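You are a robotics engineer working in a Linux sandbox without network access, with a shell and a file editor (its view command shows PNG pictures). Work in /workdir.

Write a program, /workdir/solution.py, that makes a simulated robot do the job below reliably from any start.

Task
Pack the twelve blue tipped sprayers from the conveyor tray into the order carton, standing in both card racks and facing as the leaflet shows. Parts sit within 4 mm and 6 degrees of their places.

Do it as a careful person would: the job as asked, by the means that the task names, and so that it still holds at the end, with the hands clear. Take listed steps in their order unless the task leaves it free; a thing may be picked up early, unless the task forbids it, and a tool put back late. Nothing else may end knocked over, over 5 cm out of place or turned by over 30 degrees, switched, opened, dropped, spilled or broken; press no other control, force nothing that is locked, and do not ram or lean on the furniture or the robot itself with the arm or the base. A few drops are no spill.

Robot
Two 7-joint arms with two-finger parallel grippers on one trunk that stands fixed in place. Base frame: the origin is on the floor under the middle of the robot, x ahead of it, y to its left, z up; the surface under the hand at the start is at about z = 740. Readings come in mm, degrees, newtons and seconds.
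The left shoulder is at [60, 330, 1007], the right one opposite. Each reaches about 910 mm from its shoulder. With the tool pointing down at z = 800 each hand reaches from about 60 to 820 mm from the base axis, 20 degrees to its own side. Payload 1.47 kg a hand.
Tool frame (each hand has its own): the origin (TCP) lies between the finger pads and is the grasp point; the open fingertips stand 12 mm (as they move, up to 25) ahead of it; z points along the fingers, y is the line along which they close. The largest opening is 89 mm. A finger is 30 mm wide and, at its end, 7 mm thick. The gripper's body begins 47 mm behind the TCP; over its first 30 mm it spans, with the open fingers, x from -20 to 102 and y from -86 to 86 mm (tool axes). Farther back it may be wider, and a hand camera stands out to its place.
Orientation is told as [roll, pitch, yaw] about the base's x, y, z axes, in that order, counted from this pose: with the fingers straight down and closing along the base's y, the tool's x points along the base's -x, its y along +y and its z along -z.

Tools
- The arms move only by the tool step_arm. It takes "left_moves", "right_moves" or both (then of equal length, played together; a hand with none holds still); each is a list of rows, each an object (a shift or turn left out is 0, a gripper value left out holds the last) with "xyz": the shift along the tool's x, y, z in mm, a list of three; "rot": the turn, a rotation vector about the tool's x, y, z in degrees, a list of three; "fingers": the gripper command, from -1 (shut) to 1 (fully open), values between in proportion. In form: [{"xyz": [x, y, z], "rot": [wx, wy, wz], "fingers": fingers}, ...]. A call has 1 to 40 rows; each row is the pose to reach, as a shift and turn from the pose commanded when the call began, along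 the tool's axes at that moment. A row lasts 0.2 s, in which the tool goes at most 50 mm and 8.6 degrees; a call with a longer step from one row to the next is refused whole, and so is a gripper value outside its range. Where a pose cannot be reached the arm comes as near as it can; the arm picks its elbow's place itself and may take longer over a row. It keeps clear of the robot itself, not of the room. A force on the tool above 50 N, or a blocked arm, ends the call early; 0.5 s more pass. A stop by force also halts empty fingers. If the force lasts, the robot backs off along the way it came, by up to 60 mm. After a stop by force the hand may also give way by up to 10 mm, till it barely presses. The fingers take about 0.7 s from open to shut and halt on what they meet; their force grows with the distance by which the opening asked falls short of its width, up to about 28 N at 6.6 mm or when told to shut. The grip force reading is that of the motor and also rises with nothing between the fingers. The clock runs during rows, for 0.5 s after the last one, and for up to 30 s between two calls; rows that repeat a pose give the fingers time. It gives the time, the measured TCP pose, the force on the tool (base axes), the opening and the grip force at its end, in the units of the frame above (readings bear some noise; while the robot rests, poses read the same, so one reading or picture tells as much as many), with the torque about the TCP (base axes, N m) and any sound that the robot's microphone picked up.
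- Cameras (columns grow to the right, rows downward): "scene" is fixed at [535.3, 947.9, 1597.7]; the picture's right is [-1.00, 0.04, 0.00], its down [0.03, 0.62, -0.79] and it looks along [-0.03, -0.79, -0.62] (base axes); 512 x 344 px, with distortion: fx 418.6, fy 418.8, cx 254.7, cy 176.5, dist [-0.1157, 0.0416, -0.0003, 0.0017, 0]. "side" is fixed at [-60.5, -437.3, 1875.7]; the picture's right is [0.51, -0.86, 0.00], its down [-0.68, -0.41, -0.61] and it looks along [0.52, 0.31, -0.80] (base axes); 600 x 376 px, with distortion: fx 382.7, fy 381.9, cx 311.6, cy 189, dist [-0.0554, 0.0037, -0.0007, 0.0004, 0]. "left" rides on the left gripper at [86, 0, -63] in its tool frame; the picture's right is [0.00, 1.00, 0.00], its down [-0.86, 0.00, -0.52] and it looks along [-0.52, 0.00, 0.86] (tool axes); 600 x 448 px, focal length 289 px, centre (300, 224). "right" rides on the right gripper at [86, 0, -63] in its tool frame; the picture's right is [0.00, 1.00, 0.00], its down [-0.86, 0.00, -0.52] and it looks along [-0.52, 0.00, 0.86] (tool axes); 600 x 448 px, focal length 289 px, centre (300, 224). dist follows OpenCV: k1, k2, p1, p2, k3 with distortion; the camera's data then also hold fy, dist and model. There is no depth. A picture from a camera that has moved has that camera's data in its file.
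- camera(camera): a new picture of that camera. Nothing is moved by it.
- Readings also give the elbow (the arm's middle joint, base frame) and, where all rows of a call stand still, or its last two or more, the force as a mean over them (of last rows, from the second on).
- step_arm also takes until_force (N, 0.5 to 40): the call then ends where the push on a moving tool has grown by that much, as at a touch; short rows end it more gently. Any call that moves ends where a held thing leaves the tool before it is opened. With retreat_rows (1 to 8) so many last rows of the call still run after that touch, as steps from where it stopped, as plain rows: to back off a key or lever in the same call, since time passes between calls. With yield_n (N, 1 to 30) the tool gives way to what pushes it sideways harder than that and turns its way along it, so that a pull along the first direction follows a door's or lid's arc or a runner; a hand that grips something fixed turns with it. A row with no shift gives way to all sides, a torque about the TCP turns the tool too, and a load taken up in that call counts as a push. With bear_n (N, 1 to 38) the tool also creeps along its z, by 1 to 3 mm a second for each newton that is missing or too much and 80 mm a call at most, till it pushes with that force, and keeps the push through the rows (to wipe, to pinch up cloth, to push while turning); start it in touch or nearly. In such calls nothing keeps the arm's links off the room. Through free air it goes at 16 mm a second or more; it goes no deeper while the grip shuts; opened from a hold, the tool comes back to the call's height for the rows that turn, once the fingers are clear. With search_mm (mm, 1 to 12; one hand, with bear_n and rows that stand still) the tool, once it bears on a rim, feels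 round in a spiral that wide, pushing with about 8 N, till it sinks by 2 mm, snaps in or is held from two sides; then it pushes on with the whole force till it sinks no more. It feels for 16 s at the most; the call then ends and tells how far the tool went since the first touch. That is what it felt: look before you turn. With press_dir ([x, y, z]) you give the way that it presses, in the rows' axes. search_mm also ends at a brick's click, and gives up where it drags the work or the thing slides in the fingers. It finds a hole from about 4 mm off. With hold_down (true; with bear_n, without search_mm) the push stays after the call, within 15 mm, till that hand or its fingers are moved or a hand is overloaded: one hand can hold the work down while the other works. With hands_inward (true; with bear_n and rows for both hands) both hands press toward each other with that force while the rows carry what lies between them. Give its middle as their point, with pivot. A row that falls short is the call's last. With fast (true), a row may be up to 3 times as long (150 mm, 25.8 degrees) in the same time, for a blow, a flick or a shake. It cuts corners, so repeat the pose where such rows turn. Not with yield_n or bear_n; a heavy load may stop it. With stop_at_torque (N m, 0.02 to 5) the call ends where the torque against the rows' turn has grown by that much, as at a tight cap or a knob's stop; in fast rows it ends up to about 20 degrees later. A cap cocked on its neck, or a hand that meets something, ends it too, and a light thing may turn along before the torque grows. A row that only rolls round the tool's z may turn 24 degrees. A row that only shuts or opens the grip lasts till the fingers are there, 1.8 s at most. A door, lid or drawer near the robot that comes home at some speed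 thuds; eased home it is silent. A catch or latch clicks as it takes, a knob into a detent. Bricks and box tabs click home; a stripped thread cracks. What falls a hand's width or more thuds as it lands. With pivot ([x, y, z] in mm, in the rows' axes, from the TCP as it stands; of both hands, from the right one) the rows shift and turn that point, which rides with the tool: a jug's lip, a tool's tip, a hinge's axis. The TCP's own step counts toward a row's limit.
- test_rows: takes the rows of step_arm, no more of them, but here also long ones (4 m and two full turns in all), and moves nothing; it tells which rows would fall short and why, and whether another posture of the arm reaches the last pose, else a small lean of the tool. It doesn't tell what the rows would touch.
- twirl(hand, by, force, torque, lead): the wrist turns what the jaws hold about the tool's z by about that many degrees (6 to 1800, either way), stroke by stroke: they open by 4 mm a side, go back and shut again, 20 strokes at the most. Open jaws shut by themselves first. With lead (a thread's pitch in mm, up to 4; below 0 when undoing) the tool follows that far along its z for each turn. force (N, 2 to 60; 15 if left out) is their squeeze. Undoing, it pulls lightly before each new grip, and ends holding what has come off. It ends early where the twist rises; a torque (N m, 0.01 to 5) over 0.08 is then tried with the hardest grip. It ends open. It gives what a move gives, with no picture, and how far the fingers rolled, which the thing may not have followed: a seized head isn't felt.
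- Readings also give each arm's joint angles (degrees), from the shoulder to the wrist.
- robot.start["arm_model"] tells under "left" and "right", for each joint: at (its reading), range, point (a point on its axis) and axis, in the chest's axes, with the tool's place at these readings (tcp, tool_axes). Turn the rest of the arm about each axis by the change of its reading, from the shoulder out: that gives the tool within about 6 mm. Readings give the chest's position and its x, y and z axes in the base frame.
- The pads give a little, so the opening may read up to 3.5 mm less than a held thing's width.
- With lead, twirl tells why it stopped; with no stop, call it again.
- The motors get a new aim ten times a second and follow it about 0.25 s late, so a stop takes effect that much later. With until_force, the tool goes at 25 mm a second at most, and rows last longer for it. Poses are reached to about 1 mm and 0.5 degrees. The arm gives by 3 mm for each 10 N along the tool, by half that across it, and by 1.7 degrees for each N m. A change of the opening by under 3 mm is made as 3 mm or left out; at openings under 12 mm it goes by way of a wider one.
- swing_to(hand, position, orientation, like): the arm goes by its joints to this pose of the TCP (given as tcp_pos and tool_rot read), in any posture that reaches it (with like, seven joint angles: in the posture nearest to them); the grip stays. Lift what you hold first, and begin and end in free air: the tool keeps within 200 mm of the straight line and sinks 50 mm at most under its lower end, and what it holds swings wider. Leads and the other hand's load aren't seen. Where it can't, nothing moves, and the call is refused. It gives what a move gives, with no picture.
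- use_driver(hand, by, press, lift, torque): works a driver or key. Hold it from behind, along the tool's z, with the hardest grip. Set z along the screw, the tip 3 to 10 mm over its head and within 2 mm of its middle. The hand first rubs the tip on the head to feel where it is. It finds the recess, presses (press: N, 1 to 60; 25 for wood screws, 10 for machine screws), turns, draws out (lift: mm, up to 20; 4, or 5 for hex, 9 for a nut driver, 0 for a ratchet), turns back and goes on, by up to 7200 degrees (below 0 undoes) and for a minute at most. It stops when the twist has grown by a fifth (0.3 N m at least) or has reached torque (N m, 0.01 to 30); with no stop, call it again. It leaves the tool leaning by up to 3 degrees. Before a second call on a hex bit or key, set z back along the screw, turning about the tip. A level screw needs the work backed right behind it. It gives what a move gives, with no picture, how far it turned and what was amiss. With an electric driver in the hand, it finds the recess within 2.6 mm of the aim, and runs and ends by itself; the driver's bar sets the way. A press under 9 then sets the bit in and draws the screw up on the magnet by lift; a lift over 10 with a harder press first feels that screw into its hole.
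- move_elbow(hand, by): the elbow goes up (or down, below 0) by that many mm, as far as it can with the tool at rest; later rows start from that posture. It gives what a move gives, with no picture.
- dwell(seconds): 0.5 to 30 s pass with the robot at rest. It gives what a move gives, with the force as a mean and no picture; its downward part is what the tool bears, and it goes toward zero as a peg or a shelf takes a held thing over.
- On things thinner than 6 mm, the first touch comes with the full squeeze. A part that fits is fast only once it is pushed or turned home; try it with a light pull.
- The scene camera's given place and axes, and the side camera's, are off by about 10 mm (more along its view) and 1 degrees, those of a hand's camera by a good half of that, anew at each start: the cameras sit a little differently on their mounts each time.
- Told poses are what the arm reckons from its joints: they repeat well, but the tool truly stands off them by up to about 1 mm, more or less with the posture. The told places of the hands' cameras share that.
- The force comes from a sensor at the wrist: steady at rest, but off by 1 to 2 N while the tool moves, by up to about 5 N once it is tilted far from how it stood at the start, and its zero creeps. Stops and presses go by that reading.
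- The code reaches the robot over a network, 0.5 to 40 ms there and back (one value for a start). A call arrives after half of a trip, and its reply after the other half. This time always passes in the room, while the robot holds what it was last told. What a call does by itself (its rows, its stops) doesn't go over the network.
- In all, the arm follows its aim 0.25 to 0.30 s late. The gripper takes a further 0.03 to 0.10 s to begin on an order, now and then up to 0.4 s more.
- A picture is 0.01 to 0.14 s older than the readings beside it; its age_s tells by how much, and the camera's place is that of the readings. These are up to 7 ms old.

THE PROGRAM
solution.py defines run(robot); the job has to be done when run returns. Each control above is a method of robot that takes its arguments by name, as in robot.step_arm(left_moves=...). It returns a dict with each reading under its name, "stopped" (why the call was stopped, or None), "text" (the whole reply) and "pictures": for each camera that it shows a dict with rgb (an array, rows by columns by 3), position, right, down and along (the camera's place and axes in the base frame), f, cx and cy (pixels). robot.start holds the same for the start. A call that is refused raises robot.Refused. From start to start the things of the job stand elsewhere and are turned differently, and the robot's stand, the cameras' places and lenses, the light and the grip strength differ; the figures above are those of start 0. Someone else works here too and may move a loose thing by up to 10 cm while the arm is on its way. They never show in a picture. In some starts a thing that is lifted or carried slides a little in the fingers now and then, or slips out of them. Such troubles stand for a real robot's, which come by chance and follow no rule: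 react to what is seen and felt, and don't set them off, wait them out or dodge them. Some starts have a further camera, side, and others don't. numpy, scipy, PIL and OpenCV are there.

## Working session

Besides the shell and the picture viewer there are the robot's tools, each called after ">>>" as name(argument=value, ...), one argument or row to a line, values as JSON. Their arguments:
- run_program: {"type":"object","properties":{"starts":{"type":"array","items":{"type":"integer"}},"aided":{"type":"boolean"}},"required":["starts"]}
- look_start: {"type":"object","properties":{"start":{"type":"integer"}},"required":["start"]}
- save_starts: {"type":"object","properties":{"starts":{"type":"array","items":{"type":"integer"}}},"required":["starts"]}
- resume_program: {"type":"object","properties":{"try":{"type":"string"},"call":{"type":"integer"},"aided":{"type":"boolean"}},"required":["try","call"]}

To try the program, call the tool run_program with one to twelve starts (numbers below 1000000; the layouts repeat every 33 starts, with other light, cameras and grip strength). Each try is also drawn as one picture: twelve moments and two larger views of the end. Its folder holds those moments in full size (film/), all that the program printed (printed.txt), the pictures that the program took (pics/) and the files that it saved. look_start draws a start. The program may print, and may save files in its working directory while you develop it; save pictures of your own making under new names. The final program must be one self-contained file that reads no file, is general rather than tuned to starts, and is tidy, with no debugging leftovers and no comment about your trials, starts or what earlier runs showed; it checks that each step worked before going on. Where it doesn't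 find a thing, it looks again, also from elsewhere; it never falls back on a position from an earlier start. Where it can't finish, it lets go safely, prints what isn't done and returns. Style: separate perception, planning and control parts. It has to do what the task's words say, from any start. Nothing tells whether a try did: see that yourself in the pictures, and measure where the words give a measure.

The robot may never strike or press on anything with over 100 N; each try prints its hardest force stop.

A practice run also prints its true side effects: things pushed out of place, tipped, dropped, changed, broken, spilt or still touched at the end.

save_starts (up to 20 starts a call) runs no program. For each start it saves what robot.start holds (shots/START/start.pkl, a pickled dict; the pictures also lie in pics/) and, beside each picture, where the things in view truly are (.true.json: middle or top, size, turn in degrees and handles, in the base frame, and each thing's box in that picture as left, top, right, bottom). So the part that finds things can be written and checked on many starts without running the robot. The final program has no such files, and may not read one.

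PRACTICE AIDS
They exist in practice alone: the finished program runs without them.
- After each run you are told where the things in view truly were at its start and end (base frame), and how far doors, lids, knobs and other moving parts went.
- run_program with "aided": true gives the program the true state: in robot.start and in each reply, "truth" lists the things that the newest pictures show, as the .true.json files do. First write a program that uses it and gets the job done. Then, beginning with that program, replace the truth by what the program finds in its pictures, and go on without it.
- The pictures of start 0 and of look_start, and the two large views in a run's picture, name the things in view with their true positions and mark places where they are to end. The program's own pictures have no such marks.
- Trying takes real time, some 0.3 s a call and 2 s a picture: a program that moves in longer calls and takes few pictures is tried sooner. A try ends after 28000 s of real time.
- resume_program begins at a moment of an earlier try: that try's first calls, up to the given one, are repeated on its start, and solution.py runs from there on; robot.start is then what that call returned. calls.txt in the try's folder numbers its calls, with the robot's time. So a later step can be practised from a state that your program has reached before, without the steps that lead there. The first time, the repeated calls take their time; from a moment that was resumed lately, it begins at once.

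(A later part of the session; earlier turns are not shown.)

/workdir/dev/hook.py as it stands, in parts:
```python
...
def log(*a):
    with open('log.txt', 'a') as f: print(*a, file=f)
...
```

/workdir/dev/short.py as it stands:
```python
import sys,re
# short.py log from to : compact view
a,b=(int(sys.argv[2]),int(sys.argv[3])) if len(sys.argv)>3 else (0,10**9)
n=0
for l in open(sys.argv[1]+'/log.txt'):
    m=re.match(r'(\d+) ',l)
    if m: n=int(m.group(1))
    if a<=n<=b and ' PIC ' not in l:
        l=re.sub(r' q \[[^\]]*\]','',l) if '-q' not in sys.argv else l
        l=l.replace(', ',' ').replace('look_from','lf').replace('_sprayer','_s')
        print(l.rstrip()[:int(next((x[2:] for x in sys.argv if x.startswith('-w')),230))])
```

>>> run_program(
  starts=[0,3,7,9,14,17],
  aided=true,
)

```text
start 0: the program ran to its end; ended at 804 s after 527 calls; force stops 0; side effects: none; picture: runs/015_start0/film.png
truly, at the start (base frame, mm): card rack middle [626.0, -359.0, 809.0], turned -96.0 degrees; blue tipped short sprayer middle [512.0, 257.0, 850.0], turned -94.0 degrees; blue tipped short sprayer middle [568.0, 257.0, 850.0], turned -87.0 degrees; blue tipped short sprayer middle [677.0, 258.0, 850.0], turned -91.0 degrees; blue tipped short sprayer middle [732.0, 259.0, 850.0], turned -93.0 degrees; blue tipped short sprayer middle [568.0, 170.0, 850.0], turned -88.0 degrees; blue tipped short sprayer middle [623.0, 171.0, 850.0], turned -90.0 degrees; card rack middle [635.0, -612.0, 809.0], turned -134.0 degrees; blue tipped short sprayer middle [678.0, 171.0, 850.0], turned -92.0 degrees; blue tipped short sprayer middle [733.0, 172.0, 850.0], turned -94.0 degrees; blue tipped short sprayer middle [514.0, 83.0, 850.0],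 turned -87.0 degrees; blue tipped short sprayer middle [569.0, 83.0, 850.0], turned -89.0 degrees; blue tipped short sprayer middle [624.0, 84.0, 850.0], turned -91.0 degrees; blue tipped short sprayer middle [734.0, 85.0, 850.0], turned -86.0 degrees; order carton near flap middle [462.0, -150.0, 837.0], turned to 172.0 degrees (shut -90.0, open 172.0); order carton right flap middle [635.0, -260.0, 842.0], turned to 172.0 degrees (shut -90.0, open 172.0)
truly, at the end (base frame, mm): card rack middle [632.0, -104.0, 815.0], turned -90.0 degrees; blue tipped short sprayer middle [763.0, -199.0, 816.0], turned 90.0 degrees; blue tipped short sprayer middle [666.0, -103.0, 816.0], turned 90.0 degrees; blue tipped short sprayer middle [550.0, -199.0, 816.0], turned -90.0 degrees; blue tipped short sprayer middle [502.0, -105.0, 816.0], turned -90.0 degrees; blue tipped short sprayer middle [715.0, -200.0, 816.0], turned 90.0 degrees; blue tipped short sprayer middle [598.0, -199.0, 816.0], turned -90.0 degrees; card rack middle [633.0, -199.0, 815.0], turned -90.0 degrees; blue tipped short sprayer middle [597.0, -104.0, 816.0], turned -90.0 degrees; blue tipped short sprayer middle [501.0, -198.0, 816.0], turned -91.0 degrees; blue tipped short sprayer middle [762.0, -103.0, 816.0], turned 91.0 degrees; blue tipped short sprayer middle [714.0, -104.0, 816.0], turned 90.0 degrees; blue tipped short sprayer middle [667.0, -199.0, 816.0], turned 90.0 degrees; blue tipped short sprayer middle [550.0, -104.0, 816.0], turned -90.0 degrees; red tipped short sprayer middle [623.0, 258.0, 850.0], turned -89.0 degrees; green tipped short sprayer middle [514.0, 170.0, 850.0], turned -86.0 degrees
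truly, parts that move: order carton near flap turns from -90 (shut) to 172 (open) degrees: 172 at the start, 172 to 172.1 on the way, 172.1 at the end; order carton right flap turns from -90 (shut) to 172 (open) degrees: 172 at the start, 172 to 172.1 on the way, 172.1 at the end; order carton left flap turns from -90 (shut) to 172 (open) degrees: 172 at the start, 172 to 172.1 on the way, 172.1 at the end; order carton far flap turns from -90 (shut) to 172 (open) degrees: 172 at the start, 172 to 172.1 on the way, 172.1 at the end

start 3: the program ran to its end; ended at 94 s after 62 calls; force stops 0; side effects: none; picture: runs/015_start3/film.png
truly, at the start (base frame, mm): card rack middle [624.0, -288.0, 809.0], turned -98.0 degrees; blue tipped short sprayer middle [464.0, 289.0, 850.0], turned -94.0 degrees; blue tipped short sprayer middle [520.0, 289.0, 850.0], turned -87.0 degrees; blue tipped short sprayer middle [630.0, 289.0, 850.0], turned -91.0 degrees; blue tipped short sprayer middle [684.0, 289.0, 850.0], turned -93.0 degrees; blue tipped short sprayer middle [520.0, 202.0, 850.0], turned -88.0 degrees; blue tipped short sprayer middle [575.0, 202.0, 850.0], turned -90.0 degrees; card rack middle [582.0, -582.0, 809.0], turned 133.0 degrees; blue tipped short sprayer middle [630.0, 202.0, 850.0], turned -92.0 degrees; blue tipped short sprayer middle [684.0, 202.0, 850.0], turned -94.0 degrees; blue tipped short sprayer middle [465.0, 115.0, 850.0], turned -87.0 degrees; blue tipped short sprayer middle [520.0, 115.0, 850.0], turned -89.0 degrees; blue tipped short sprayer middle [575.0, 115.0, 850.0], turned -91.0 degrees; blue tipped short sprayer middle [686.0, 115.0, 850.0], turned -86.0 degrees; order carton near flap middle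 [412.0, -100.0, 837.0], turned to 172.0 degrees (shut -90.0, open 172.0); order carton right flap middle [585.0, -210.0, 842.0], turned to 172.0 degrees (shut -90.0, open 172.0)
truly, at the end (base frame, mm): card rack middle [585.0, -50.0, 815.0], turned -90.0 degrees; blue tipped short sprayer middle [464.0, 289.0, 850.0], turned -94.0 degrees; blue tipped short sprayer middle [520.0, 289.0, 850.0], turned -87.0 degrees; blue tipped short sprayer middle [630.0, 289.0, 850.0], turned -91.0 degrees; blue tipped short sprayer middle [684.0, 289.0, 850.0], turned -93.0 degrees; blue tipped short sprayer middle [520.0, 202.0, 850.0], turned -88.0 degrees; blue tipped short sprayer middle [575.0, 202.0, 850.0], turned -90.0 degrees; card rack middle [583.0, -395.0, 809.0], turned 115.0 degrees; blue tipped short sprayer middle [630.0, 202.0, 850.0], turned -92.0 degrees; blue tipped short sprayer middle [684.0, 202.0, 850.0], turned -94.0 degrees; blue tipped short sprayer middle [465.0, 115.0, 850.0], turned -87.0 degrees; blue tipped short sprayer middle [520.0, 115.0, 850.0], turned -89.0 degrees; blue tipped short sprayer middle [575.0, 115.0, 850.0], turned -91.0 degrees; blue tipped short sprayer middle [686.0, 115.0, 850.0], turned -86.0 degrees; order carton right flap middle [585.0, -209.0, 842.0], turned to 172.0 degrees (shut -90.0, open 172.0); order carton left flap middle [585.0, 10.0, 842.0], turned to 172.0 degrees (shut -90.0, open 172.0)
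truly, parts that move: order carton near flap turns from -90 (shut) to 172 (open) degrees: 172 at the start, 172 to 172 on the way, 172 at the end; order carton right flap turns from -90 (shut) to 172 (open) degrees: 172 at the start, 172 to 172 on the way, 172 at the end; order carton left flap turns from -90 (shut) to 172 (open) degrees: 172 at the start, 172 to 172 on the way, 172 at the end; order carton far flap turns from -90 (shut) to 172 (open) degrees: 172 at the start, 172 to 172 on the way, 172 at the end
Not done: a rack slipped out of the fingers

start 7: the program ran to its end; ended at 903 s after 613 calls; force stops 0; side effects: none; picture: runs/015_start7/film.png
truly, at the start (base frame, mm): card rack middle [611.0, -185.0, 809.0], turned -90.0 degrees; blue tipped short sprayer middle [414.0, 389.0, 850.0], turned -94.0 degrees; blue tipped short sprayer middle [470.0, 389.0, 850.0], turned -87.0 degrees; blue tipped short sprayer middle [580.0, 389.0, 850.0], turned -91.0 degrees; blue tipped short sprayer middle [634.0, 389.0, 850.0], turned -93.0 degrees; blue tipped short sprayer middle [470.0, 302.0, 850.0], turned -88.0 degrees; blue tipped short sprayer middle [525.0, 302.0, 850.0], turned -90.0 degrees; card rack middle [523.0, -405.0, 809.0], turned -83.0 degrees; blue tipped short sprayer middle [580.0, 302.0, 850.0], turned -92.0 degrees; blue tipped short sprayer middle [634.0, 302.0, 850.0], turned -94.0 degrees; blue tipped short sprayer middle [415.0, 215.0, 850.0], turned -87.0 degrees; blue tipped short sprayer middle [470.0, 215.0, 850.0], turned -89.0 degrees; blue tipped short sprayer middle [525.0, 215.0, 850.0], turned -91.0 degrees; blue tipped short sprayer middle [635.0, 215.0, 850.0], turned -86.0 degrees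; green tipped short sprayer middle [415.0, 302.0, 850.0], turned -86.0 degrees; order carton near flap middle [362.0, 0.0, 837.0], turned to 172.0 degrees (shut -90.0, open 172.0)
truly, at the end (base frame, mm): card rack middle [533.0, -47.0, 815.0], turned -90.0 degrees; blue tipped short sprayer middle [663.0, -47.0, 816.0], turned 89.0 degrees; blue tipped short sprayer middle [565.0, 52.0, 816.0], turned 91.0 degrees; blue tipped short sprayer middle [451.0, -45.0, 816.0], turned -90.0 degrees; blue tipped short sprayer middle [401.0, 52.0, 816.0], turned -90.0 degrees; blue tipped short sprayer middle [615.0, -46.0, 816.0], turned 90.0 degrees; blue tipped short sprayer middle [498.0, -45.0, 816.0], turned -89.0 degrees; card rack middle [532.0, 51.0, 815.0], turned -90.0 degrees; blue tipped short sprayer middle [498.0, 51.0, 816.0], turned -90.0 degrees; blue tipped short sprayer middle [403.0, -46.0, 816.0], turned -90.0 degrees; blue tipped short sprayer middle [663.0, 50.0, 816.0], turned 89.0 degrees; blue tipped short sprayer middle [615.0, 51.0, 816.0], turned 90.0 degrees; blue tipped short sprayer middle [566.0, -47.0, 816.0], turned 90.0 degrees; blue tipped short sprayer middle [450.0, 51.0, 816.0], turned -90.0 degrees; red tipped short sprayer middle [525.0, 389.0, 850.0], turned -89.0 degrees; green tipped short sprayer middle [415.0, 302.0, 850.0], turned -86.0 degrees
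truly, parts that move: order carton near flap turns from -90 (shut) to 172 (open) degrees: 172 at the start, 172 to 172.2 on the way, 172.2 at the end; order carton right flap turns from -90 (shut) to 172 (open) degrees: 172 at the start, 172 to 172.2 on the way, 172.2 at the end; order carton left flap turns from -90 (shut) to 172 (open) degrees: 172 at the start, 172 to 172.3 on the way, 172.3 at the end; order carton far flap turns from -90 (shut) to 172 (open) degrees: 172 at the start, 172 to 172.2 on the way, 172.2 at the end

start 9: the program ran to its end; ended at 44 s after 34 calls; force stops 0; side effects: none; picture: runs/015_start9/film.png
truly, at the start (base frame, mm): card rack middle [684.0, -341.0, 809.0], turned -98.0 degrees; blue tipped short sprayer middle [564.0, 289.0, 850.0], turned -94.0 degrees; blue tipped short sprayer middle [620.0, 289.0, 850.0], turned -87.0 degrees; blue tipped short sprayer middle [730.0, 289.0, 850.0], turned -91.0 degrees; blue tipped short sprayer middle [784.0, 289.0, 850.0], turned -93.0 degrees; blue tipped short sprayer middle [620.0, 202.0, 850.0], turned -88.0 degrees; blue tipped short sprayer middle [675.0, 202.0, 850.0], turned -90.0 degrees; card rack middle [723.0, -520.0, 809.0], turned 91.0 degrees; blue tipped short sprayer middle [730.0, 202.0, 850.0], turned -92.0 degrees; blue tipped short sprayer middle [784.0, 202.0, 850.0], turned -94.0 degrees; blue tipped short sprayer middle [565.0, 115.0, 850.0], turned -87.0 degrees; blue tipped short sprayer middle [620.0, 115.0, 850.0], turned -89.0 degrees; blue tipped short sprayer middle [675.0, 115.0, 850.0], turned -91.0 degrees; blue tipped short sprayer middle [786.0, 115.0, 850.0], turned -86.0 degrees; green tipped short sprayer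 middle [565.0, 202.0, 850.0], turned -86.0 degrees; order carton near flap middle [512.0, -100.0, 837.0], turned to 172.0 degrees (shut -90.0, open 172.0)
truly, at the end (base frame, mm): card rack middle [688.0, -342.0, 809.0], turned -97.0 degrees; blue tipped short sprayer middle [564.0, 289.0, 850.0], turned -94.0 degrees; blue tipped short sprayer middle [620.0, 289.0, 850.0], turned -87.0 degrees; blue tipped short sprayer middle [730.0, 289.0, 850.0], turned -91.0 degrees; blue tipped short sprayer middle [784.0, 289.0, 850.0], turned -93.0 degrees; blue tipped short sprayer middle [620.0, 202.0, 850.0], turned -88.0 degrees; blue tipped short sprayer middle [675.0, 202.0, 850.0], turned -90.0 degrees; card rack middle [723.0, -520.0, 809.0], turned 91.0 degrees; blue tipped short sprayer middle [730.0, 202.0, 850.0], turned -92.0 degrees; blue tipped short sprayer middle [784.0, 202.0, 850.0], turned -94.0 degrees; blue tipped short sprayer middle [565.0, 115.0, 850.0], turned -87.0 degrees; blue tipped short sprayer middle [620.0, 115.0, 850.0], turned -89.0 degrees; blue tipped short sprayer middle [675.0, 115.0, 850.0], turned -91.0 degrees; blue tipped short sprayer middle [786.0, 115.0, 850.0], turned -86.0 degrees; order carton right flap middle [685.0, -209.0, 842.0], turned to 172.0 degrees (shut -90.0, open 172.0); order carton left flap middle [685.0, 10.0, 842.0], turned to 172.0 degrees (shut -90.0, open 172.0)
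truly, parts that move: order carton near flap turns from -90 (shut) to 172 (open) degrees: 172 at the start, 172 to 172 on the way, 172 at the end; order carton right flap turns from -90 (shut) to 172 (open) degrees: 172 at the start, 172 to 172 on the way, 172 at the end; order carton left flap turns from -90 (shut) to 172 (open) degrees: 172 at the start, 172 to 172 on the way, 172 at the end
Not done: a rack slipped out of the fingers

start 14: the program ran to its end; ended at 49 s after 34 calls; force stops 0; side effects: card rack is still touched; picture: runs/015_start14/film.png
truly, at the start (base frame, mm): card rack middle [698.0, -289.0, 809.0], turned -91.0 degrees; blue tipped short sprayer middle [564.0, 339.0, 850.0], turned -94.0 degrees; blue tipped short sprayer middle [620.0, 339.0, 850.0], turned -87.0 degrees; blue tipped short sprayer middle [730.0, 339.0, 850.0], turned -91.0 degrees; blue tipped short sprayer middle [785.0, 339.0, 850.0], turned -93.0 degrees; blue tipped short sprayer middle [620.0, 252.0, 850.0], turned -88.0 degrees; blue tipped short sprayer middle [675.0, 252.0, 850.0], turned -90.0 degrees; card rack middle [716.0, -444.0, 809.0], turned -96.0 degrees; blue tipped short sprayer middle [730.0, 252.0, 850.0], turned -92.0 degrees; blue tipped short sprayer middle [784.0, 252.0, 850.0], turned -94.0 degrees; blue tipped short sprayer middle [565.0, 165.0, 850.0], turned -87.0 degrees; blue tipped short sprayer middle [620.0, 165.0, 850.0], turned -89.0 degrees; blue tipped short sprayer middle [675.0, 165.0, 850.0], turned -91.0 degrees; blue tipped short sprayer middle [786.0, 165.0, 850.0], turned -86.0 degrees; order carton near flap middle [512.0, -50.0, 837.0], turned to 172.0 degrees (shut -90.0, open 172.0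); order carton right flap middle [685.0, -160.0, 842.0], turned to 172.0 degrees (shut -90.0, open 172.0)
truly, at the end (base frame, mm): card rack middle [677.0, -85.0, 980.0], turned -90.0 degrees; blue tipped short sprayer middle [564.0, 339.0, 850.0], turned -94.0 degrees; blue tipped short sprayer middle [620.0, 339.0, 850.0], turned -87.0 degrees; blue tipped short sprayer middle [730.0, 339.0, 850.0], turned -91.0 degrees; blue tipped short sprayer middle [785.0, 339.0, 850.0], turned -93.0 degrees; blue tipped short sprayer middle [620.0, 252.0, 850.0], turned -88.0 degrees; blue tipped short sprayer middle [675.0, 252.0, 850.0], turned -90.0 degrees; card rack middle [716.0, -444.0, 809.0], turned -96.0 degrees; blue tipped short sprayer middle [730.0, 252.0, 850.0], turned -92.0 degrees; blue tipped short sprayer middle [784.0, 252.0, 850.0], turned -94.0 degrees; blue tipped short sprayer middle [565.0, 165.0, 850.0], turned -87.0 degrees; blue tipped short sprayer middle [620.0, 165.0, 850.0], turned -89.0 degrees; blue tipped short sprayer middle [675.0, 165.0, 850.0], turned -91.0 degrees; blue tipped short sprayer middle [786.0, 165.0, 850.0], turned -86.0 degrees; order carton right flap middle [685.0, -160.0, 842.0], turned to 172.0 degrees (shut -90.0, open 172.0); order carton left flap middle [685.0, 60.0, 842.0], turned to 172.0 degrees (shut -90.0, open 172.0)
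truly, parts that move: order carton near flap turns from -90 (shut) to 172 (open) degrees: 172 at the start, 172 to 172 on the way, 172 at the end; order carton right flap turns from -90 (shut) to 172 (open) degrees: 172 at the start, 172 to 172 on the way, 172 at the end; order carton left flap turns from -90 (shut) to 172 (open) degrees: 172 at the start, 172 to 172 on the way, 172 at the end
Not done: the right arm did not get where it should

start 17: the program ran to its end; ended at 776 s after 507 calls; force stops 0; side effects: none; picture: runs/015_start17/film.png
truly, at the start (base frame, mm): card rack middle [552.0, -264.0, 809.0], turned -94.0 degrees; blue tipped short sprayer middle [414.0, 339.0, 850.0], turned -94.0 degrees; blue tipped short sprayer middle [470.0, 339.0, 850.0], turned -87.0 degrees; blue tipped short sprayer middle [580.0, 339.0, 850.0], turned -91.0 degrees; blue tipped short sprayer middle [635.0, 339.0, 850.0], turned -93.0 degrees; blue tipped short sprayer middle [470.0, 252.0, 850.0], turned -88.0 degrees; blue tipped short sprayer middle [525.0, 252.0, 850.0], turned -90.0 degrees; card rack middle [518.0, -498.0, 809.0], turned 75.0 degrees; blue tipped short sprayer middle [580.0, 252.0, 850.0], turned -92.0 degrees; blue tipped short sprayer middle [634.0, 252.0, 850.0], turned -94.0 degrees; blue tipped short sprayer middle [415.0, 165.0, 850.0], turned -87.0 degrees; blue tipped short sprayer middle [470.0, 165.0, 850.0], turned -89.0 degrees; blue tipped short sprayer middle [525.0, 165.0, 850.0], turned -91.0 degrees; blue tipped short sprayer middle [636.0, 165.0, 850.0], turned -86.0 degrees; green tipped short sprayer middle [416.0, 252.0, 850.0], turned -86.0 degrees; red tipped short sprayer middle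 [525.0, 339.0, 850.0], turned -89.0 degrees
truly, at the end (base frame, mm): card rack middle [536.0, -7.0, 815.0], turned -90.0 degrees; blue tipped short sprayer middle [667.0, -101.0, 816.0], turned 90.0 degrees; blue tipped short sprayer middle [570.0, -7.0, 816.0], turned 91.0 degrees; blue tipped short sprayer middle [454.0, -100.0, 816.0], turned -90.0 degrees; blue tipped short sprayer middle [404.0, -6.0, 816.0], turned -90.0 degrees; blue tipped short sprayer middle [620.0, -101.0, 816.0], turned 90.0 degrees; blue tipped short sprayer middle [504.0, -101.0, 816.0], turned -89.0 degrees; card rack middle [537.0, -101.0, 815.0], turned 90.0 degrees; blue tipped short sprayer middle [501.0, -8.0, 816.0], turned -90.0 degrees; blue tipped short sprayer middle [406.0, -100.0, 816.0], turned -90.0 degrees; blue tipped short sprayer middle [666.0, -6.0, 816.0], turned 91.0 degrees; blue tipped short sprayer middle [619.0, -6.0, 816.0], turned 90.0 degrees; blue tipped short sprayer middle [572.0, -100.0, 816.0], turned 90.0 degrees; blue tipped short sprayer middle [453.0, -7.0, 816.0], turned -90.0 degrees; red tipped short sprayer middle [525.0, 339.0, 850.0], turned -89.0 degrees; green tipped short sprayer middle [416.0, 252.0, 850.0], turned -86.0 degrees
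truly, parts that move: order carton right flap turns from -90 (shut) to 172 (open) degrees: 172 at the start, 172 to 172.1 on the way, 172.1 at the end; order carton left flap turns from -90 (shut) to 172 (open) degrees: 172 at the start, 172 to 172.1 on the way, 172.1 at the end; order carton near flap turns from -90 (shut) to 172 (open) degrees: 172 at the start, 172 to 172.1 on the way, 172.1 at the end; order carton far flap turns from -90 (shut) to 172 (open) degrees: 172 at the start, 172 to 172.1 on the way, 172.1 at the end
```

```bash
cd /workdir
python dev/short.py runs/015_start3 50 70 -w300; echo; python dev/short.py runs/015_start9 22 70 -w300; echo;  python dev/short.py runs/015_start14 22 70 -w420 -q
```

```text
    > find_racks 0.1s [582.6 -582.0 814.0 | 0.0 0.0 43.5] err [ 0.6 -0.   0. ] yaw 0.5 tilt 0.0/0
51 t79 r move<take_rack<pack_racks 16 [582.6 -582.0 974.0] [0.2 -0.2 133.4] F [-0.1 0.2 0.1] op 40.0
    > find_racks 0.1s [582.1 -581.8 814.0 | 0.0 -0.0 43.5] err [0.1 0.2 0. ] yaw 0.5 tilt 0.0/0
53 t81 r move<take_rack<pack_racks 6 [581.3 -581.6 908.5] [0.2 -0.2 133.5] F [0.0 0.1 0.1] op 40.0
    > find_racks 0.1s [582.2 -581.8 814.0 | 0.0 -0.0 43.5] err [0.2 0.2 0. ] yaw 0.5 tilt 0.0/0
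55 t84 r touch<feel<take_rack 12 [582.3 -581.7 864.2] [0.2 -0.2 133.4] F [0.0 -0.1 0.0] op 40.0
    > find_racks 0.1s [582.3 -581.9 814.0 | 0.0 -0.0 43.5] err [0.3 0.1 0. ] yaw 0.5 tilt 0.0/0
57 t86 r grip<take_rack<pack_racks 1 [581.9 -582.1 864.2] [0.0 -0.1 133.5] F [-0.2 0.0 -0.1] op 4.0
58 t87 r move<take_rack<pack_racks 5 [582.6 -581.9 903.9] [0.0 -0.1 133.5] F [-0.1 0.2 -0.7] op 4.0
59 t89 r move<rise<lower_rack 8 [582.2 -582.0 1050.1] [0.0 -0.1 133.5] F [-0.1 0.2 -0.7] op 4.0
60 t91 r move<lower_rack<pack_racks 17 [583.3 -335.0 1049.4] [-0.1 0.2 109.1] F [-0.1 0.0 0.4] op 0.0 heard: thud stopped in row 9 (right hand): the held thing left the tool; the commanded pose is now the measured one
61 t94 r move<lower_rack<pack_racks 12 [584.3 -145.3 1031.4] [0.0 0.3 90.2] F [-0.1 0.1 0.1] op 0.0
      aim-err [ 0.2  1.   0.6  0.   0.3 -0. ]
TROUBLE Dropped a rack slipped out of the fingers ['held_rack' 'lower_rack' 'pack_racks']
END calls 62 pics 21 cpu 3

    > find_racks 0.1s [724.7 -521.2 814.0 | 0.0 0.0 0.9] err [ 1.7 -1.2 -0. ] yaw -0.1 tilt 0.0/0; [684.7 -343.0 814.0 | -0.0 0.0 -7.7] err [ 0.7 -2.  -0. ] yaw 0.3 tilt 0.0/0
23 t31 r move<take_rack<pack_racks 7 [684.7 -342.7 974.2] [-0.1 0.1 -97.5] F [-0.1 0.4 0.0] op 40.0
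    > find_racks 0.1s [685.3 -342.7 814.0 | -0.0 0.0 -7.7] err [ 1.3 -1.7  0. ] yaw 0.3 tilt 0.0/0; [725.0 -521.7 814.0 | 0.0 -0.0 0.8] err [ 2.  -1.7  0. ] yaw -0.2 tilt 0.0/0
25 t33 r move<take_rack<pack_racks 6 [684.7 -342.5 909.1] [-0.2 0.1 -97.5] F [-0.1 0.2 -0.3] op 40.0
    > find_racks 0.1s [685.1 -342.4 814.0 | -0.0 0.0 -7.7] err [ 1.1 -1.4 -0. ] yaw 0.3 tilt 0.0/0
27 t36 r touch<feel<take_rack 12 [685.0 -343.1 864.2] [-0.1 0.1 -97.5] F [-0.2 0.1 0.2] op 39.6
    > find_racks 0.1s [685.2 -342.6 814.0 | -0.0 -0.0 -7.7] err [ 1.2 -1.6  0. ] yaw 0.3 tilt 0.0/0
29 t37 r grip<take_rack<pack_racks 1 [685.1 -343.2 864.2] [-0.1 0.1 -97.5] F [0.0 0.3 0.0] op 4.0
30 t38 r move<take_rack<pack_racks 5 [684.5 -342.5 904.3] [-0.1 0.1 -97.5] F [0.1 0.1 -0.7] op 4.0
31 t40 r move<rise<lower_rack 8 [684.8 -342.6 1049.8] [-0.1 0.1 -97.5] F [-0.1 0.2 -0.1] op 0.0 heard: thud stopped in row 7 (right hand): the held thing left the tool; the commanded pose is now the measured one
32 t43 r move<lower_rack<pack_racks 9 [670.3 -138.2 1049.4] [-0.2 0.2 -89.7] F [-0.1 0.2 -0.2] op 0.0
      aim-err [-0.4 -1.1 -0.4  0.2  0.2 -0.1]
33 t44 r move<lower_rack<pack_racks 4 [684.9 -133.3 1032.1] [-0.2 0.2 -89.7] F [-0.1 0.3 -0.1] op 0.0
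      aim-err [-0.3 -1.7 -0.1  0.2  0.2 -0.1]
TROUBLE Dropped a rack slipped out of the fingers ['held_rack' 'lower_rack' 'pack_racks']
END calls 34 pics 14 cpu 2

    > find_racks 0.1s [715.9 -444.6 814.0 | 0.0 0.0 -6.1] err [-0.1 -0.6 -0. ] yaw -0.1 tilt 0.0/0; [697.5 -289.2 814.0 | -0.0 0.0 -1.3] err [-0.5 -0.2 -0. ] yaw -0.3 tilt 0.0/0
23 t35 r move<take_rack<pack_racks 8 [697.4 -289.3 974.3] [0.0 0.0 -91.3] F [0.1 -0.1 -0.1] op 40.3 q [11 36 -12 67 7 78 -89]
    > find_racks 0.1s [697.3 -289.1 814.0 | 0.0 0.0 -1.3] err [-0.7 -0.1 -0. ] yaw -0.3 tilt 0.0/0
25 t37 r move<take_rack<pack_racks 6 [696.8 -289.4 908.8] [0.0 0.0 -91.3] F [0.1 -0.2 0.0] op 40.3 q [12 37 -11 76 7 68 -89]
    > find_racks 0.1s [697.7 -289.2 814.0 | -0.0 0.0 -1.3] err [-0.3 -0.2  0. ] yaw -0.3 tilt 0.0/0
27 t40 r touch<feel<take_rack 12 [697.2 -289.6 864.3] [0.0 0.0 -91.3] F [-0.3 -0.3 0.2] op 40.3 q [11 39 -11 79 8 62 -89]
    > find_racks 0.1s [697.3 -289.5 814.0 | -0.0 0.0 -1.2] err [-0.7 -0.5  0. ] yaw -0.2 tilt 0.0/0
29 t41 r grip<take_rack<pack_racks 1 [697.2 -289.6 864.5] [0.0 0.0 -91.3] F [-0.3 -0.4 0.1] op 3.9 q [11 39 -11 79 8 62 -89]
30 t43 r move<take_rack<pack_racks 5 [697.6 -289.3 904.4] [0.0 0.0 -91.3] F [-0.3 -0.1 -0.6] op 3.9 q [11 37 -11 76 7 68 -89]
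31 t45 r move<rise<lower_rack 8 [697.3 -289.4 1050.0] [0.0 0.0 -91.3] F [-0.1 -0.3 -0.6] op 3.9 q [8 39 -10 48 6 93 -88]
32 t47 r move<lower_rack<pack_racks 9 [654.9 -93.6 1049.0] [0.0 0.0 -90.1] F [-0.2 -0.2 -0.7] op 3.9 q [26 40 -9 47 6 93 -71]
33 t48 r move<lower_rack<pack_racks 4 [676.7 -85.7 1035.3] [0.0 0.0 -90.1] F [0.0 -0.4 -0.9] op 3.9 q [23 56 -8 21 6 103 -70] right hand out of reach approached as far as the arm can: row 2 (row 2: the arm is stretched; short by 10.0 mm and 0.0 degrees)
34 t49 r move<lower_rack<pack_racks 3 [676.7 -85.5 1035.5] [0.0 0.0 -90.1] F [0.0 -0.1 -0.7] op 3.9 q [23 56 -8 22 6 103 -70] right hand out of reach approached as far as the arm can: row 1 (row 1: the arm is stretched; short by 9.0 mm and 0.0 degrees)
TROUBLE Trouble the right arm did not get where it should ['move' 'lower_rack' 'pack_racks']
END calls 34 pics 13 cpu 2
```

```bash
cd /workdir; cat > dev/stats.py <<'EOF'
import sys,re,collections,numpy as np
for run in sys.argv[1:]:
    L=open(run+'/log.txt').read().split('\n');T=collections.Counter();N=collections.Counter();t0=0
    for l in L:
        m=re.match(r'\d+ t(\d+) . (\S+)',l)
        if m:
            k=next((x for x in m.group(2).split('<') if x not in('move','touch','feel','look_from','rise','grip','play')),'?');t=int(m.group(1));T[k]+=t-t0;N[k]+=1;t0=t
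    print(run[5:],'t',t0,'slid',sum('SLID' in l for l in L),'aimerr',sum('aim-err' in l for l in L),'None',sum('None' in l for l in L),'trouble',[l[8:70] for l in L if l.startswith('TROUBLE')])
    print('    ',' '.join('%s %d/%ds'%(k,N[k],T[k]) for k in T))
EOF
python dev/stats.py runs/015_start{0,7,17}; grep -h "gripped" runs/015_start{0,7,17}/log.txt | awk 'NR%4==1' | cut -c1-130; grep -h "SLID" runs/015_start{0,7,17}/log.txt | cut -c1-150
```

```text
015_start0 t 804 slid 4 aimerr 89 None 0 trouble []
     go_home 41/97s find_loose_racks 5/11s calibrate 12/30s find_carton 2/4s take_rack 10/20s lower_rack 25/53s racks_in_carton 2/3s find_in_tray 1/2s look_at_sprayer 30/72s grip_sprayer 54/92s draw_out 36/66s bring_over 18/51s thread_tube 38/107s set_down 117/196s
015_start7 t 903 slid 3 aimerr 173 None 0 trouble []
     go_home 41/88s find_loose_racks 4/9s calibrate 12/29s find_carton 2/5s take_rack 10/20s lower_rack 25/53s racks_in_carton 2/3s find_in_tray 1/2s look_at_sprayer 31/66s grip_sprayer 56/100s draw_out 36/62s bring_over 18/54s thread_tube 38/106s set_down 202/306s
015_start17 t 776 slid 2 aimerr 98 None 0 trouble []
     go_home 41/89s find_loose_racks 3/8s calibrate 12/29s find_carton 2/5s take_rack 10/19s lower_rack 25/55s racks_in_carton 2/3s find_in_tray 1/2s look_at_sprayer 30/67s grip_sprayer 54/96s draw_out 36/59s bring_over 19/58s thread_tube 36/97s set_down 104/189s
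    > gripped [1.0 -0.0 0.3 | 0.0 0.1 0.0] bias [1.0 0.2 0.2 | 0.0 -1.0 -0.1]
    > gripped [-0.3 -0.0 -0.1 | -0.0 -0.0 -0.0] bias [-0.7 0.1 0.1 | -0.0 -1.1 -0.6]
    > gripped [0.1 -0.0 0.0 | -0.0 0.2 0.0] bias [1.0 0.0 0.2 | -0.0 -1.2 -0.0]
    > gripped [0.7 -0.0 0.0 | -0.0 0.0 0.0] bias [1.2 0.1 0.3 | -0.0 -1.1 -0.3]
    > gripped [0.4 -0.0 -0.1 | 0.0 -0.0 0.0] bias [1.1 0.1 0.1 | -0.0 -1.1 0.0]
    > gripped [-1.4 0.0 -0.4 | -0.0 0.1 0.0] bias [0.0 1.2 -1.6 | 0.0 -1.4 0.2]
    > gripped [-0.7 -0.0 -0.4 | -0.0 0.0 0.0] bias [0.1 1.2 -1.3 | -0.0 -1.6 -0.2]
    > gripped [-1.0 -0.0 -0.2 | 0.0 -0.0 -0.0] bias [0.2 1.2 -1.1 | -0.0 -1.3 -0.2]
    > gripped [-1.6 -0.0 -0.9 | -0.0 0.1 0.0] bias [0.2 1.1 -1.0 | -0.0 -1.6 -0.0]
    > gripped [-0.7 -0.0 -0.2 | 0.0 0.1 0.0] bias [0.5 -0.7 -0.4 | -0.0 -0.8 -0.2]
    > gripped [0.5 0.0 0.9 | 0.0 -0.0 -0.0] bias [0.5 -0.7 -0.3 | -0.0 -1.0 -0.3]
    > gripped [-1.0 -0.0 -0.2 | -0.0 0.2 -0.0] bias [1.0 -0.7 -0.6 | -0.1 -1.1 -0.3]
    > gripped [0.9 0.0 1.1 | -0.0 -0.2 0.0] bias [0.5 -0.8 -0.4 | -0.1 -0.8 -0.7]
    > gripped [-0.6 -0.0 -0.8 | -0.0 0.1 0.0] bias [0.6 -0.8 -0.6 | -0.1 -1.1 0.1]
    > held SLID [1.8 0.0 -1.2 | 0.0 -2.0 -0.0] err [-0.5 -2.3 -1.2] yaw -0.1 tilt 2.0/0
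    > held SLID [-1.6 0.0 1.3 | 0.0 1.9 0.0] err [-0.1 -0.8 -0.1] yaw -0.1 tilt 2.0/2
    > held SLID [-1.8 0.0 -5.1 | -0.0 2.9 -0.0] err [-0.5 -0.4 -0.2] yaw -0.0 tilt 2.7/3
    > held SLID [-0.6 0.0 -6.6 | 0.0 1.0 0.0] err [-0.4 -2.4  0. ] yaw -0.2 tilt 0.9/3
    > held SLID [-0.2 0.0 -1.7 | -0.0 -2.0 -0.0] err [ 1.2  0.1 -2.2] yaw 0.1 tilt 1.8/0
    > held SLID [0.2 0.0 1.7 | 0.0 1.9 0.0] err [ 0.5  0.6 -1. ] yaw 0.0 tilt 2.0/2
    > held SLID [1.0 0.0 0.2 | -0.0 -1.0 0.0] err [-1.7 -1.4 -0.2] yaw -1.1 tilt 1.1/0
    > held SLID [0.9 -0.0 0.2 | 0.0 -1.1 -0.0] err [ 2.3  0.  -0.2] yaw -0.6 tilt 1.3/1
    > held SLID [1.0 0.0 0.2 | -0.0 -1.1 -0.0] err [ 2.2 -0.2 -0.6] yaw -0.2 tilt 1.2/1
```

```bash
cd /workdir; for s in 0 7 17; do echo == $s; python dev/short.py runs/015_start$s -w330 | grep -E "stopped|None|out of reach" | sed -E 's/stopped in row ([0-9]+) \((left|right) hand\): TOUCH.*/T\1/; s/\[[^]]*\] F/F/; s/op [0-9.]+//' | cut -c1-100 | awk '{printf "%s%s", $0, (NR%2?" || ":"\n")}'; echo; done; grep -m1 -h "TOUCH" runs/015_start0/log.txt | cut -c150-600
```

```text
== 0
110 t164 l set_down<put<pack_s 10 [543.3 -95.0 873.9] F [-0.1 0.1 0.0]  T9 || 130 t198 r set_down<put<pack_s 10 [762.8 -119.1 877.2] F [0.0 0.1 0.0]  T7
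132 t201 r set_down<put<pack_s 7 [762.9 -116.8 877.3] F [0.2 0.2 -0.1]  T4 || 134 t204 r set_down<put<pack_s 7 [761.6 -118.2 877.2] F [-0.2 0.2 -0.1]  T5
136 t206 r set_down<put<pack_s 7 [761.1 -119.8 877.2] F [-0.2 -0.3 -0.2]  T5 || 138 t209 r set_down<put<pack_s 7 [763.2 -120.6 876.3] F [0.2 0.2 -0.6]  T5
140 t212 r set_down<put<pack_s 8 [764.4 -119.3 873.3] F [0.3 0.1 -0.5]  T8 || 162 t244 l set_down<put<pack_s 10 [543.8 -95.6 874.1] F [0.6 -0.5 0.4]  T9
224 t349 r set_down<put<pack_s 10 [716.2 -118.3 874.3] F [0.2 -0.3 -0.1]  T10 || 266 t419 r set_down<put<pack_s 10 [718.3 -214.6 874.2] F [0.3 0.0 0.1]  T9
288 t452 l set_down<put<pack_s 10 [543.9 -95.5 874.2] F [0.3 -0.3 0.3]  T10 || 330 t522 l set_down<put<pack_s 10 [543.4 -95.8 874.0] F [0.3 -0.2 -0.2]  T10
350 t557 r set_down<put<pack_s 10 [669.2 -215.1 872.3] F [0.0 0.0 0.0]  T10 || 396 t623 l set_down<put<pack_s 10 [598.4 -89.4 874.1] F [-0.1 0.3 -0.5]  T10
440 t688 l set_down<put<pack_s 10 [550.5 -89.8 876.9] F [0.5 1.3 -0.9]  T9 || 442 t691 l set_down<put<pack_s 8 [550.9 -92.2 878.0] F [0.2 0.6 -1.0]  T6
444 t694 l set_down<put<pack_s 7 [552.4 -91.1 878.0] F [0.1 0.2 -0.7]  T5 || 446 t696 l set_down<put<pack_s 7 [552.0 -89.7 877.4] F [-0.6 0.6 -0.8]  T5
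448 t699 l set_down<put<pack_s 7 [550.9 -88.4 874.2] F [0.2 0.6 -0.6]  T7 || 472 t733 l set_down<put<pack_s 10 [503.4 -182.8 886.2] F [0.1 0.9 -0.9]  T9
492 t762 l touch<set_down<put 10 [500.6 -88.8 900.2] F [-0.6 1.0 0.0]  T8 || 494 t764 l set_down<put<pack_s 16 [500.6 -88.8 900.2] F [-0.1 0.1 -0.8]  T2
496 t766 l set_down<put<pack_s 18 [500.5 -89.9 900.1] F [0.1 0.5 -0.9]  T4 || 498 t768 l set_down<put<pack_s 18 [500.3 -89.7 900.3] F [0.0 0.8 -0.9]  T4
500 t771 l set_down<put<pack_s 18 [500.6 -89.7 900.2] F [-0.1 0.8 -0.7]  T4 || 502 t773 l set_down<put<pack_s 18 [500.5 -89.3 900.1] F [0.0 0.7 0.2]  T4
504 t776 l set_down<put<pack_s 18 [500.6 -89.2 900.2] F [-0.3 0.9 -1.0]  T4 || 506 t778 l set_down<put<pack_s 18 [500.4 -89.0 900.0] F [0.0 0.5 -0.8]  T4
508 t781 l set_down<put<pack_s 18 [500.1 -89.2 900.0] F [0.0 0.4 -0.7]  T4 || 510 t783 l set_down<put<pack_s 18 [500.0 -90.1 900.2] F [0.5 0.7 -0.9]  T4
512 t785 l set_down<put<pack_s 18 [500.5 -89.5 900.0] F [0.0 0.3 -0.5]  T4 || 514 t788 l set_down<put<pack_s 18 [500.7 -89.2 900.1] F [0.3 0.1 -0.7]  T4
516 t790 l set_down<put<pack_s 18 [499.9 -89.0 900.1] F [0.2 0.8 -0.8]  T4 || 518 t793 l set_down<put<pack_s 18 [499.9 -89.1 900.0] F [0.3 0.5 -0.7]  T4
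520 t795 l set_down<put<pack_s 18 [500.1 -89.4 900.0] F [0.1 0.3 -0.6]  T4 || 
== 7
42 t64 r touch<lower_rack<pack_racks 7 [537.2 48.9 870.5] F [0.2 0.4 0.7]  T7 || 71 t104 r touch<lower_rack<pack_racks 7 [537.0 -48.9 869.8] F [0.0 0.5 0.8]  T6
108 t158 l set_down<put<pack_s 10 [446.4 57.7 878.6] F [-0.2 -0.2 0.4]  T8 || 110 t161 l set_down<put<pack_s 7 [448.1 57.3 878.4] F [-0.2 0.1 0.6]  T5
112 t163 l set_down<put<pack_s 7 [447.7 59.6 878.5] F [0.3 -0.1 0.3]  T5 || 114 t166 l set_down<put<pack_s 7 [446.1 59.8 878.6] F [-0.2 0.5 0.3]  T5
138 t204 r touch<set_down<put 10 [669.0 36.9 899.4] F [-0.4 0.4 1.4]  T8 || 140 t205 r set_down<put<pack_s 15 [668.9 36.7 899.4] F [-0.4 0.5 1.0]  T2
142 t208 r set_down<put<pack_s 17 [668.9 37.4 899.7] F [0.1 0.4 0.4]  T4 || 144 t210 r set_down<put<pack_s 17 [668.9 37.5 899.6] F [-0.1 0.2 0.5]  T4
146 t212 r set_down<put<pack_s 17 [667.9 37.2 898.9] F [-1.3 0.3 0.2]  T4 || 148 t215 r set_down<put<pack_s 17 [668.2 37.4 899.0] F [-0.4 0.7 0.0]  T4
150 t217 r set_down<put<pack_s 17 [668.3 36.9 899.4] F [0.0 0.6 0.4]  T4 || 152 t220 r set_down<put<pack_s 17 [668.6 37.4 899.5] F [0.0 0.8 0.6]  T4
154 t222 r set_down<put<pack_s 17 [669.3 38.6 899.5] F [-0.1 0.8 0.8]  T3 || 156 t227 r set_down<put<pack_s 17 [666.3 39.0 878.0] F [0.1 0.9 0.8]  T15
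158 t230 r set_down<put<pack_s 8 [665.8 36.2 877.9] F [0.1 0.2 0.7]  T6 || 160 t232 r set_down<put<pack_s 8 [668.4 34.6 881.3] F [-0.3 0.1 -0.3]  T4
162 t234 r set_down<put<pack_s 9 [668.5 35.7 884.6] F [-2.2 0.0 0.2]  T2 || 164 t236 r set_down<put<pack_s 10 [668.5 34.8 887.4] F [-1.5 0.2 0.5]  T2
166 t239 r set_down<put<pack_s 11 [668.4 35.5 888.6] F [-1.4 0.0 -0.4]  T3 || 189 t273 l set_down<put<pack_s 10 [447.3 59.5 878.1] F [-0.4 -0.3 0.4]  T8
191 t276 l set_down<put<pack_s 7 [449.5 60.3 878.1] F [0.0 -0.2 0.2]  T5 || 193 t278 l set_down<put<pack_s 7 [449.1 61.1 878.1] F [-0.3 -0.3 0.6]  T5
195 t281 l set_down<put<pack_s 7 [446.3 61.0 878.2] F [-0.4 -0.1 0.7]  T5 || 197 t284 l set_down<put<pack_s 7 [445.7 59.1 877.3] F [0.0 -0.5 -0.1]  T5
199 t287 l set_down<put<pack_s 8 [447.1 58.4 874.0] F [-0.2 -0.2 0.9]  T8 || 217 t318 r touch<set_down<put 10 [669.8 -60.9 900.2] F [-0.5 -0.1 1.5]  T8
219 t319 r set_down<put<pack_s 16 [669.2 -60.8 900.1] F [-0.6 0.2 1.1]  T2 || 221 t322 r set_down<put<pack_s 17 [669.5 -60.2 900.4] F [0.1 0.4 0.3]  T4
223 t324 r set_down<put<pack_s 17 [668.9 -60.3 900.1] F [-0.4 0.2 0.3]  T3 || 225 t329 r set_down<put<pack_s 17 [667.4 -61.2 874.6] F [-0.4 0.2 0.8]  T17
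247 t363 l set_down<put<pack_s 10 [446.9 60.0 878.8] F [-0.1 -0.1 0.8]  T7 || 249 t365 l set_down<put<pack_s 7 [449.3 60.5 879.2] F [-0.8 -0.5 0.2]  T5
251 t368 l set_down<put<pack_s 7 [447.6 61.7 878.9] F [-0.4 -0.3 0.8]  T4 || 253 t370 l set_down<put<pack_s 7 [446.5 61.8 879.0] F [-0.2 -0.4 0.1]  T4
255 t373 l set_down<put<pack_s 7 [445.5 60.4 878.9] F [0.0 -0.3 0.5]  T5 || 257 t376 l set_down<put<pack_s 7 [446.5 58.9 874.8] F [0.0 0.2 0.7]  T7
301 t448 l set_down<put<pack_s 10 [446.2 59.9 878.6] F [-0.2 0.3 0.9]  T8 || 303 t450 l set_down<put<pack_s 7 [448.1 59.4 878.5] F [-0.1 -0.1 0.3]  T4
305 t453 l set_down<put<pack_s 7 [447.3 60.9 878.4] F [0.0 -0.2 0.3]  T4 || 307 t456 l set_down<put<pack_s 7 [445.4 60.7 878.3] F [0.3 -0.1 0.3]  T5
309 t458 l set_down<put<pack_s 7 [444.2 58.8 875.8] F [-0.4 -1.0 -0.1]  T6 || 329 t493 r set_down<put<pack_s 10 [621.1 -60.2 874.4] F [-0.5 0.3 0.4]  T10
351 t525 l set_down<put<pack_s 10 [445.1 60.3 878.7] F [-0.3 -0.2 0.6]  T8 || 353 t528 l set_down<put<pack_s 7 [446.2 59.7 878.6] F [-0.2 -0.5 0.2]  T5
355 t530 l set_down<put<pack_s 7 [446.0 61.5 879.0] F [0.5 -0.7 0.5]  T5 || 357 t533 l set_down<put<pack_s 7 [444.5 61.5 878.9] F [-0.4 -0.6 0.4]  T5
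359 t535 l set_down<put<pack_s 7 [443.5 60.1 878.9] F [-0.1 -0.1 0.5]  T5 || 361 t538 l set_down<put<pack_s 7 [443.6 58.4 875.1] F [0.0 -0.3 0.5]  T7
369 t554 r touch<feel<grip_s 8 [446.0 61.6 876.2] F [-0.4 0.0 -0.2]  T8 || 382 t574 r set_down<put<pack_s 10 [571.5 38.8 877.5] F [-0.5 0.0 0.1]  T8
384 t576 r set_down<put<pack_s 7 [571.6 41.0 877.8] F [-0.5 0.3 0.1]  T5 || 386 t579 r set_down<put<pack_s 7 [570.2 39.3 877.7] F [-0.6 0.4 0.2]  T5
410 t615 l set_down<put<pack_s 10 [441.9 59.4 877.7] F [-0.4 -1.8 1.0]  T8 || 412 t617 l set_down<put<pack_s 7 [443.3 59.4 878.6] F [-0.5 -0.4 0.2]  T5
414 t620 l set_down<put<pack_s 7 [443.3 62.0 878.7] F [-0.5 -0.7 0.7]  T5 || 416 t622 l set_down<put<pack_s 7 [441.6 61.7 878.8] F [-0.1 0.4 0.2]  T5
418 t625 l set_down<put<pack_s 7 [440.6 60.2 878.8] F [-0.2 -0.1 0.1]  T4 || 420 t628 l set_down<put<pack_s 7 [441.2 58.9 877.4] F [0.3 0.3 -0.2]  T5
422 t632 l set_down<put<pack_s 7 [443.3 58.9 874.9] F [0.2 0.0 0.8]  T7 || 442 t666 r set_down<put<pack_s 10 [571.1 -60.8 877.4] F [-0.8 0.1 -0.6]  T8
444 t669 r set_down<put<pack_s 8 [571.3 -59.4 878.7] F [-0.7 0.7 -0.2]  T6 || 446 t671 r set_down<put<pack_s 7 [570.0 -59.5 878.5] F [-0.3 0.6 -0.2]  T4
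448 t674 r set_down<put<pack_s 7 [569.7 -62.1 874.5] F [-0.2 0.5 0.4]  T7 || 470 t705 l set_down<put<pack_s 10 [497.7 -31.1 873.4] F [-0.7 0.0 0.0]  T9
492 t737 l set_down<put<pack_s 10 [497.6 66.4 873.9] F [-1.0 0.1 -0.5]  T10 || 514 t768 l set_down<put<pack_s 10 [450.3 -30.8 874.4] F [-0.6 -0.1 0.5]  T10
536 t799 l set_down<put<pack_s 10 [450.1 65.9 874.6] F [-0.5 0.0 0.3]  T10 || 558 t831 l set_down<put<pack_s 10 [402.3 -30.9 874.9] F [-0.5 0.2 0.0]  T10
578 t861 l touch<set_down<put 10 [399.7 67.8 898.4] F [-1.3 1.1 2.8]  T8 || 580 t862 l set_down<put<pack_s 15 [399.8 68.0 897.9] F [0.2 0.8 -0.5]  T3
582 t864 l set_down<put<pack_s 16 [400.0 67.4 898.3] F [0.8 0.0 -1.2]  T4 || 584 t867 l set_down<put<pack_s 16 [399.8 67.3 898.7] F [-0.9 0.7 0.8]  T4
586 t871 l set_down<put<pack_s 16 [401.1 67.8 878.7] F [-0.8 -0.1 -0.2]  T14 || 588 t874 l set_down<put<pack_s 7 [399.9 68.6 880.4] F [0.8 -0.2 -0.9]  T4
590 t876 l set_down<put<pack_s 8 [400.0 68.9 883.4] F [2.2 -0.1 -1.6]  T3 || 592 t878 l set_down<put<pack_s 9 [399.8 68.4 887.1] F [2.4 0.4 -1.0]  T2
594 t880 l set_down<put<pack_s 11 [399.8 68.0 890.0] F [2.6 0.3 -1.2]  T3 || 596 t882 l set_down<put<pack_s 12 [400.0 67.5 891.7] F [3.0 -0.8 -2.0]  T3
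598 t885 l set_down<put<pack_s 13 [399.8 67.4 893.1] F [2.8 0.4 -1.6]  T3 || 600 t887 l set_down<put<pack_s 14 [399.8 67.4 895.0] F [3.1 0.7 -1.5]  T3
602 t889 l set_down<put<pack_s 15 [399.9 68.1 897.7] F [2.7 0.5 -1.1]  T2 || 604 t891 l set_down<put<pack_s 16 [398.1 67.7 898.8] F [-0.7 0.5 0.3]  T3
606 t894 l set_down<put<pack_s 16 [398.1 66.9 898.8] F [-0.4 0.7 0.0]  T4 || 
== 17
42 t63 r touch<lower_rack<pack_racks 7 [535.7 -5.2 870.6] F [0.1 0.1 0.8]  T7 || 69 t104 r touch<lower_rack<pack_racks 6 [536.7 -101.7 870.1] F [-0.2 0.2 0.6]  T5
106 t160 l set_down<put<pack_s 10 [445.7 3.5 874.0] F [0.4 0.7 0.7]  T10 || 126 t195 r set_down<put<pack_s 10 [667.0 -20.8 873.1] F [-1.8 0.1 0.2]  T9
169 t263 r set_down<put<pack_s 10 [669.3 -115.8 874.4] F [-0.9 0.2 0.3]  T10 || 211 t330 r set_down<put<pack_s 10 [620.8 -20.3 874.0] F [-0.5 0.4 0.4]  T10
233 t364 l set_down<put<pack_s 10 [447.1 0.4 877.5] F [-0.3 0.6 0.4]  T8 || 235 t366 l set_down<put<pack_s 8 [448.7 0.5 878.3] F [0.0 0.7 0.6]  T6
237 t369 l set_down<put<pack_s 7 [448.0 1.9 878.3] F [0.1 0.4 0.6]  T5 || 259 t407 r set_down<put<pack_s 10 [621.0 -117.0 873.1] F [-0.1 0.6 0.2]  T9
301 t474 r set_down<put<pack_s 10 [572.0 -20.5 874.2] F [0.2 0.7 0.3]  T10 || 323 t507 l set_down<put<pack_s 10 [445.2 0.8 874.1] F [-0.1 0.7 1.1]  T10
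343 t541 r set_down<put<pack_s 10 [572.5 -116.1 876.4] F [-0.4 0.2 0.0]  T9 || 345 t544 r set_down<put<pack_s 8 [573.4 -114.0 874.3] F [-0.4 -0.1 0.2]  T8
367 t575 l set_down<put<pack_s 10 [502.8 -86.2 873.1] F [-1.0 1.3 -0.5]  T10 || 389 t606 l set_down<put<pack_s 10 [501.4 7.1 874.1] F [-0.9 1.5 -0.4]  T9
411 t638 l set_down<put<pack_s 10 [454.5 -87.1 876.8] F [-1.3 2.1 -0.9]  T8 || 413 t640 l set_down<put<pack_s 8 [454.8 -88.8 877.9] F [-1.0 1.4 -0.5]  T6
415 t643 l set_down<put<pack_s 7 [456.6 -87.4 877.3] F [-1.4 1.9 -0.6]  T5 || 417 t646 l set_down<put<pack_s 7 [456.2 -86.5 876.5] F [-1.5 1.6 -1.0]  T5
463 t713 l set_down<put<pack_s 10 [407.0 -87.3 877.3] F [-1.3 1.8 -1.1]  T9 || 465 t716 l set_down<put<pack_s 8 [407.2 -90.0 878.5] F [-1.1 1.6 -0.7]  T6
467 t719 l set_down<put<pack_s 7 [408.6 -88.2 878.4] F [-1.1 1.6 -0.8]  T5 || 469 t721 l set_down<put<pack_s 7 [408.0 -87.1 877.7] F [-1.3 1.4 -1.0]  T5
493 t756 l set_down<put<pack_s 10 [405.0 6.5 877.5] F [-1.4 1.8 -1.2]  T8 || 495 t759 l set_down<put<pack_s 8 [405.4 3.9 879.0] F [-1.0 1.5 -0.8]  T6
497 t762 l set_down<put<pack_s 7 [407.6 5.1 878.6] F [-1.3 1.5 -0.8]  T5 || 499 t764 l set_down<put<pack_s 7 [406.4 7.1 877.5] F [-1.2 1.6 -1.2]  T6
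501 t768 l set_down<put<pack_s 8 [404.9 7.8 874.7] F [-1.0 1.5 -0.6]  T8 || 
in row 9 (left hand): TOUCH; ~ the tool got
```

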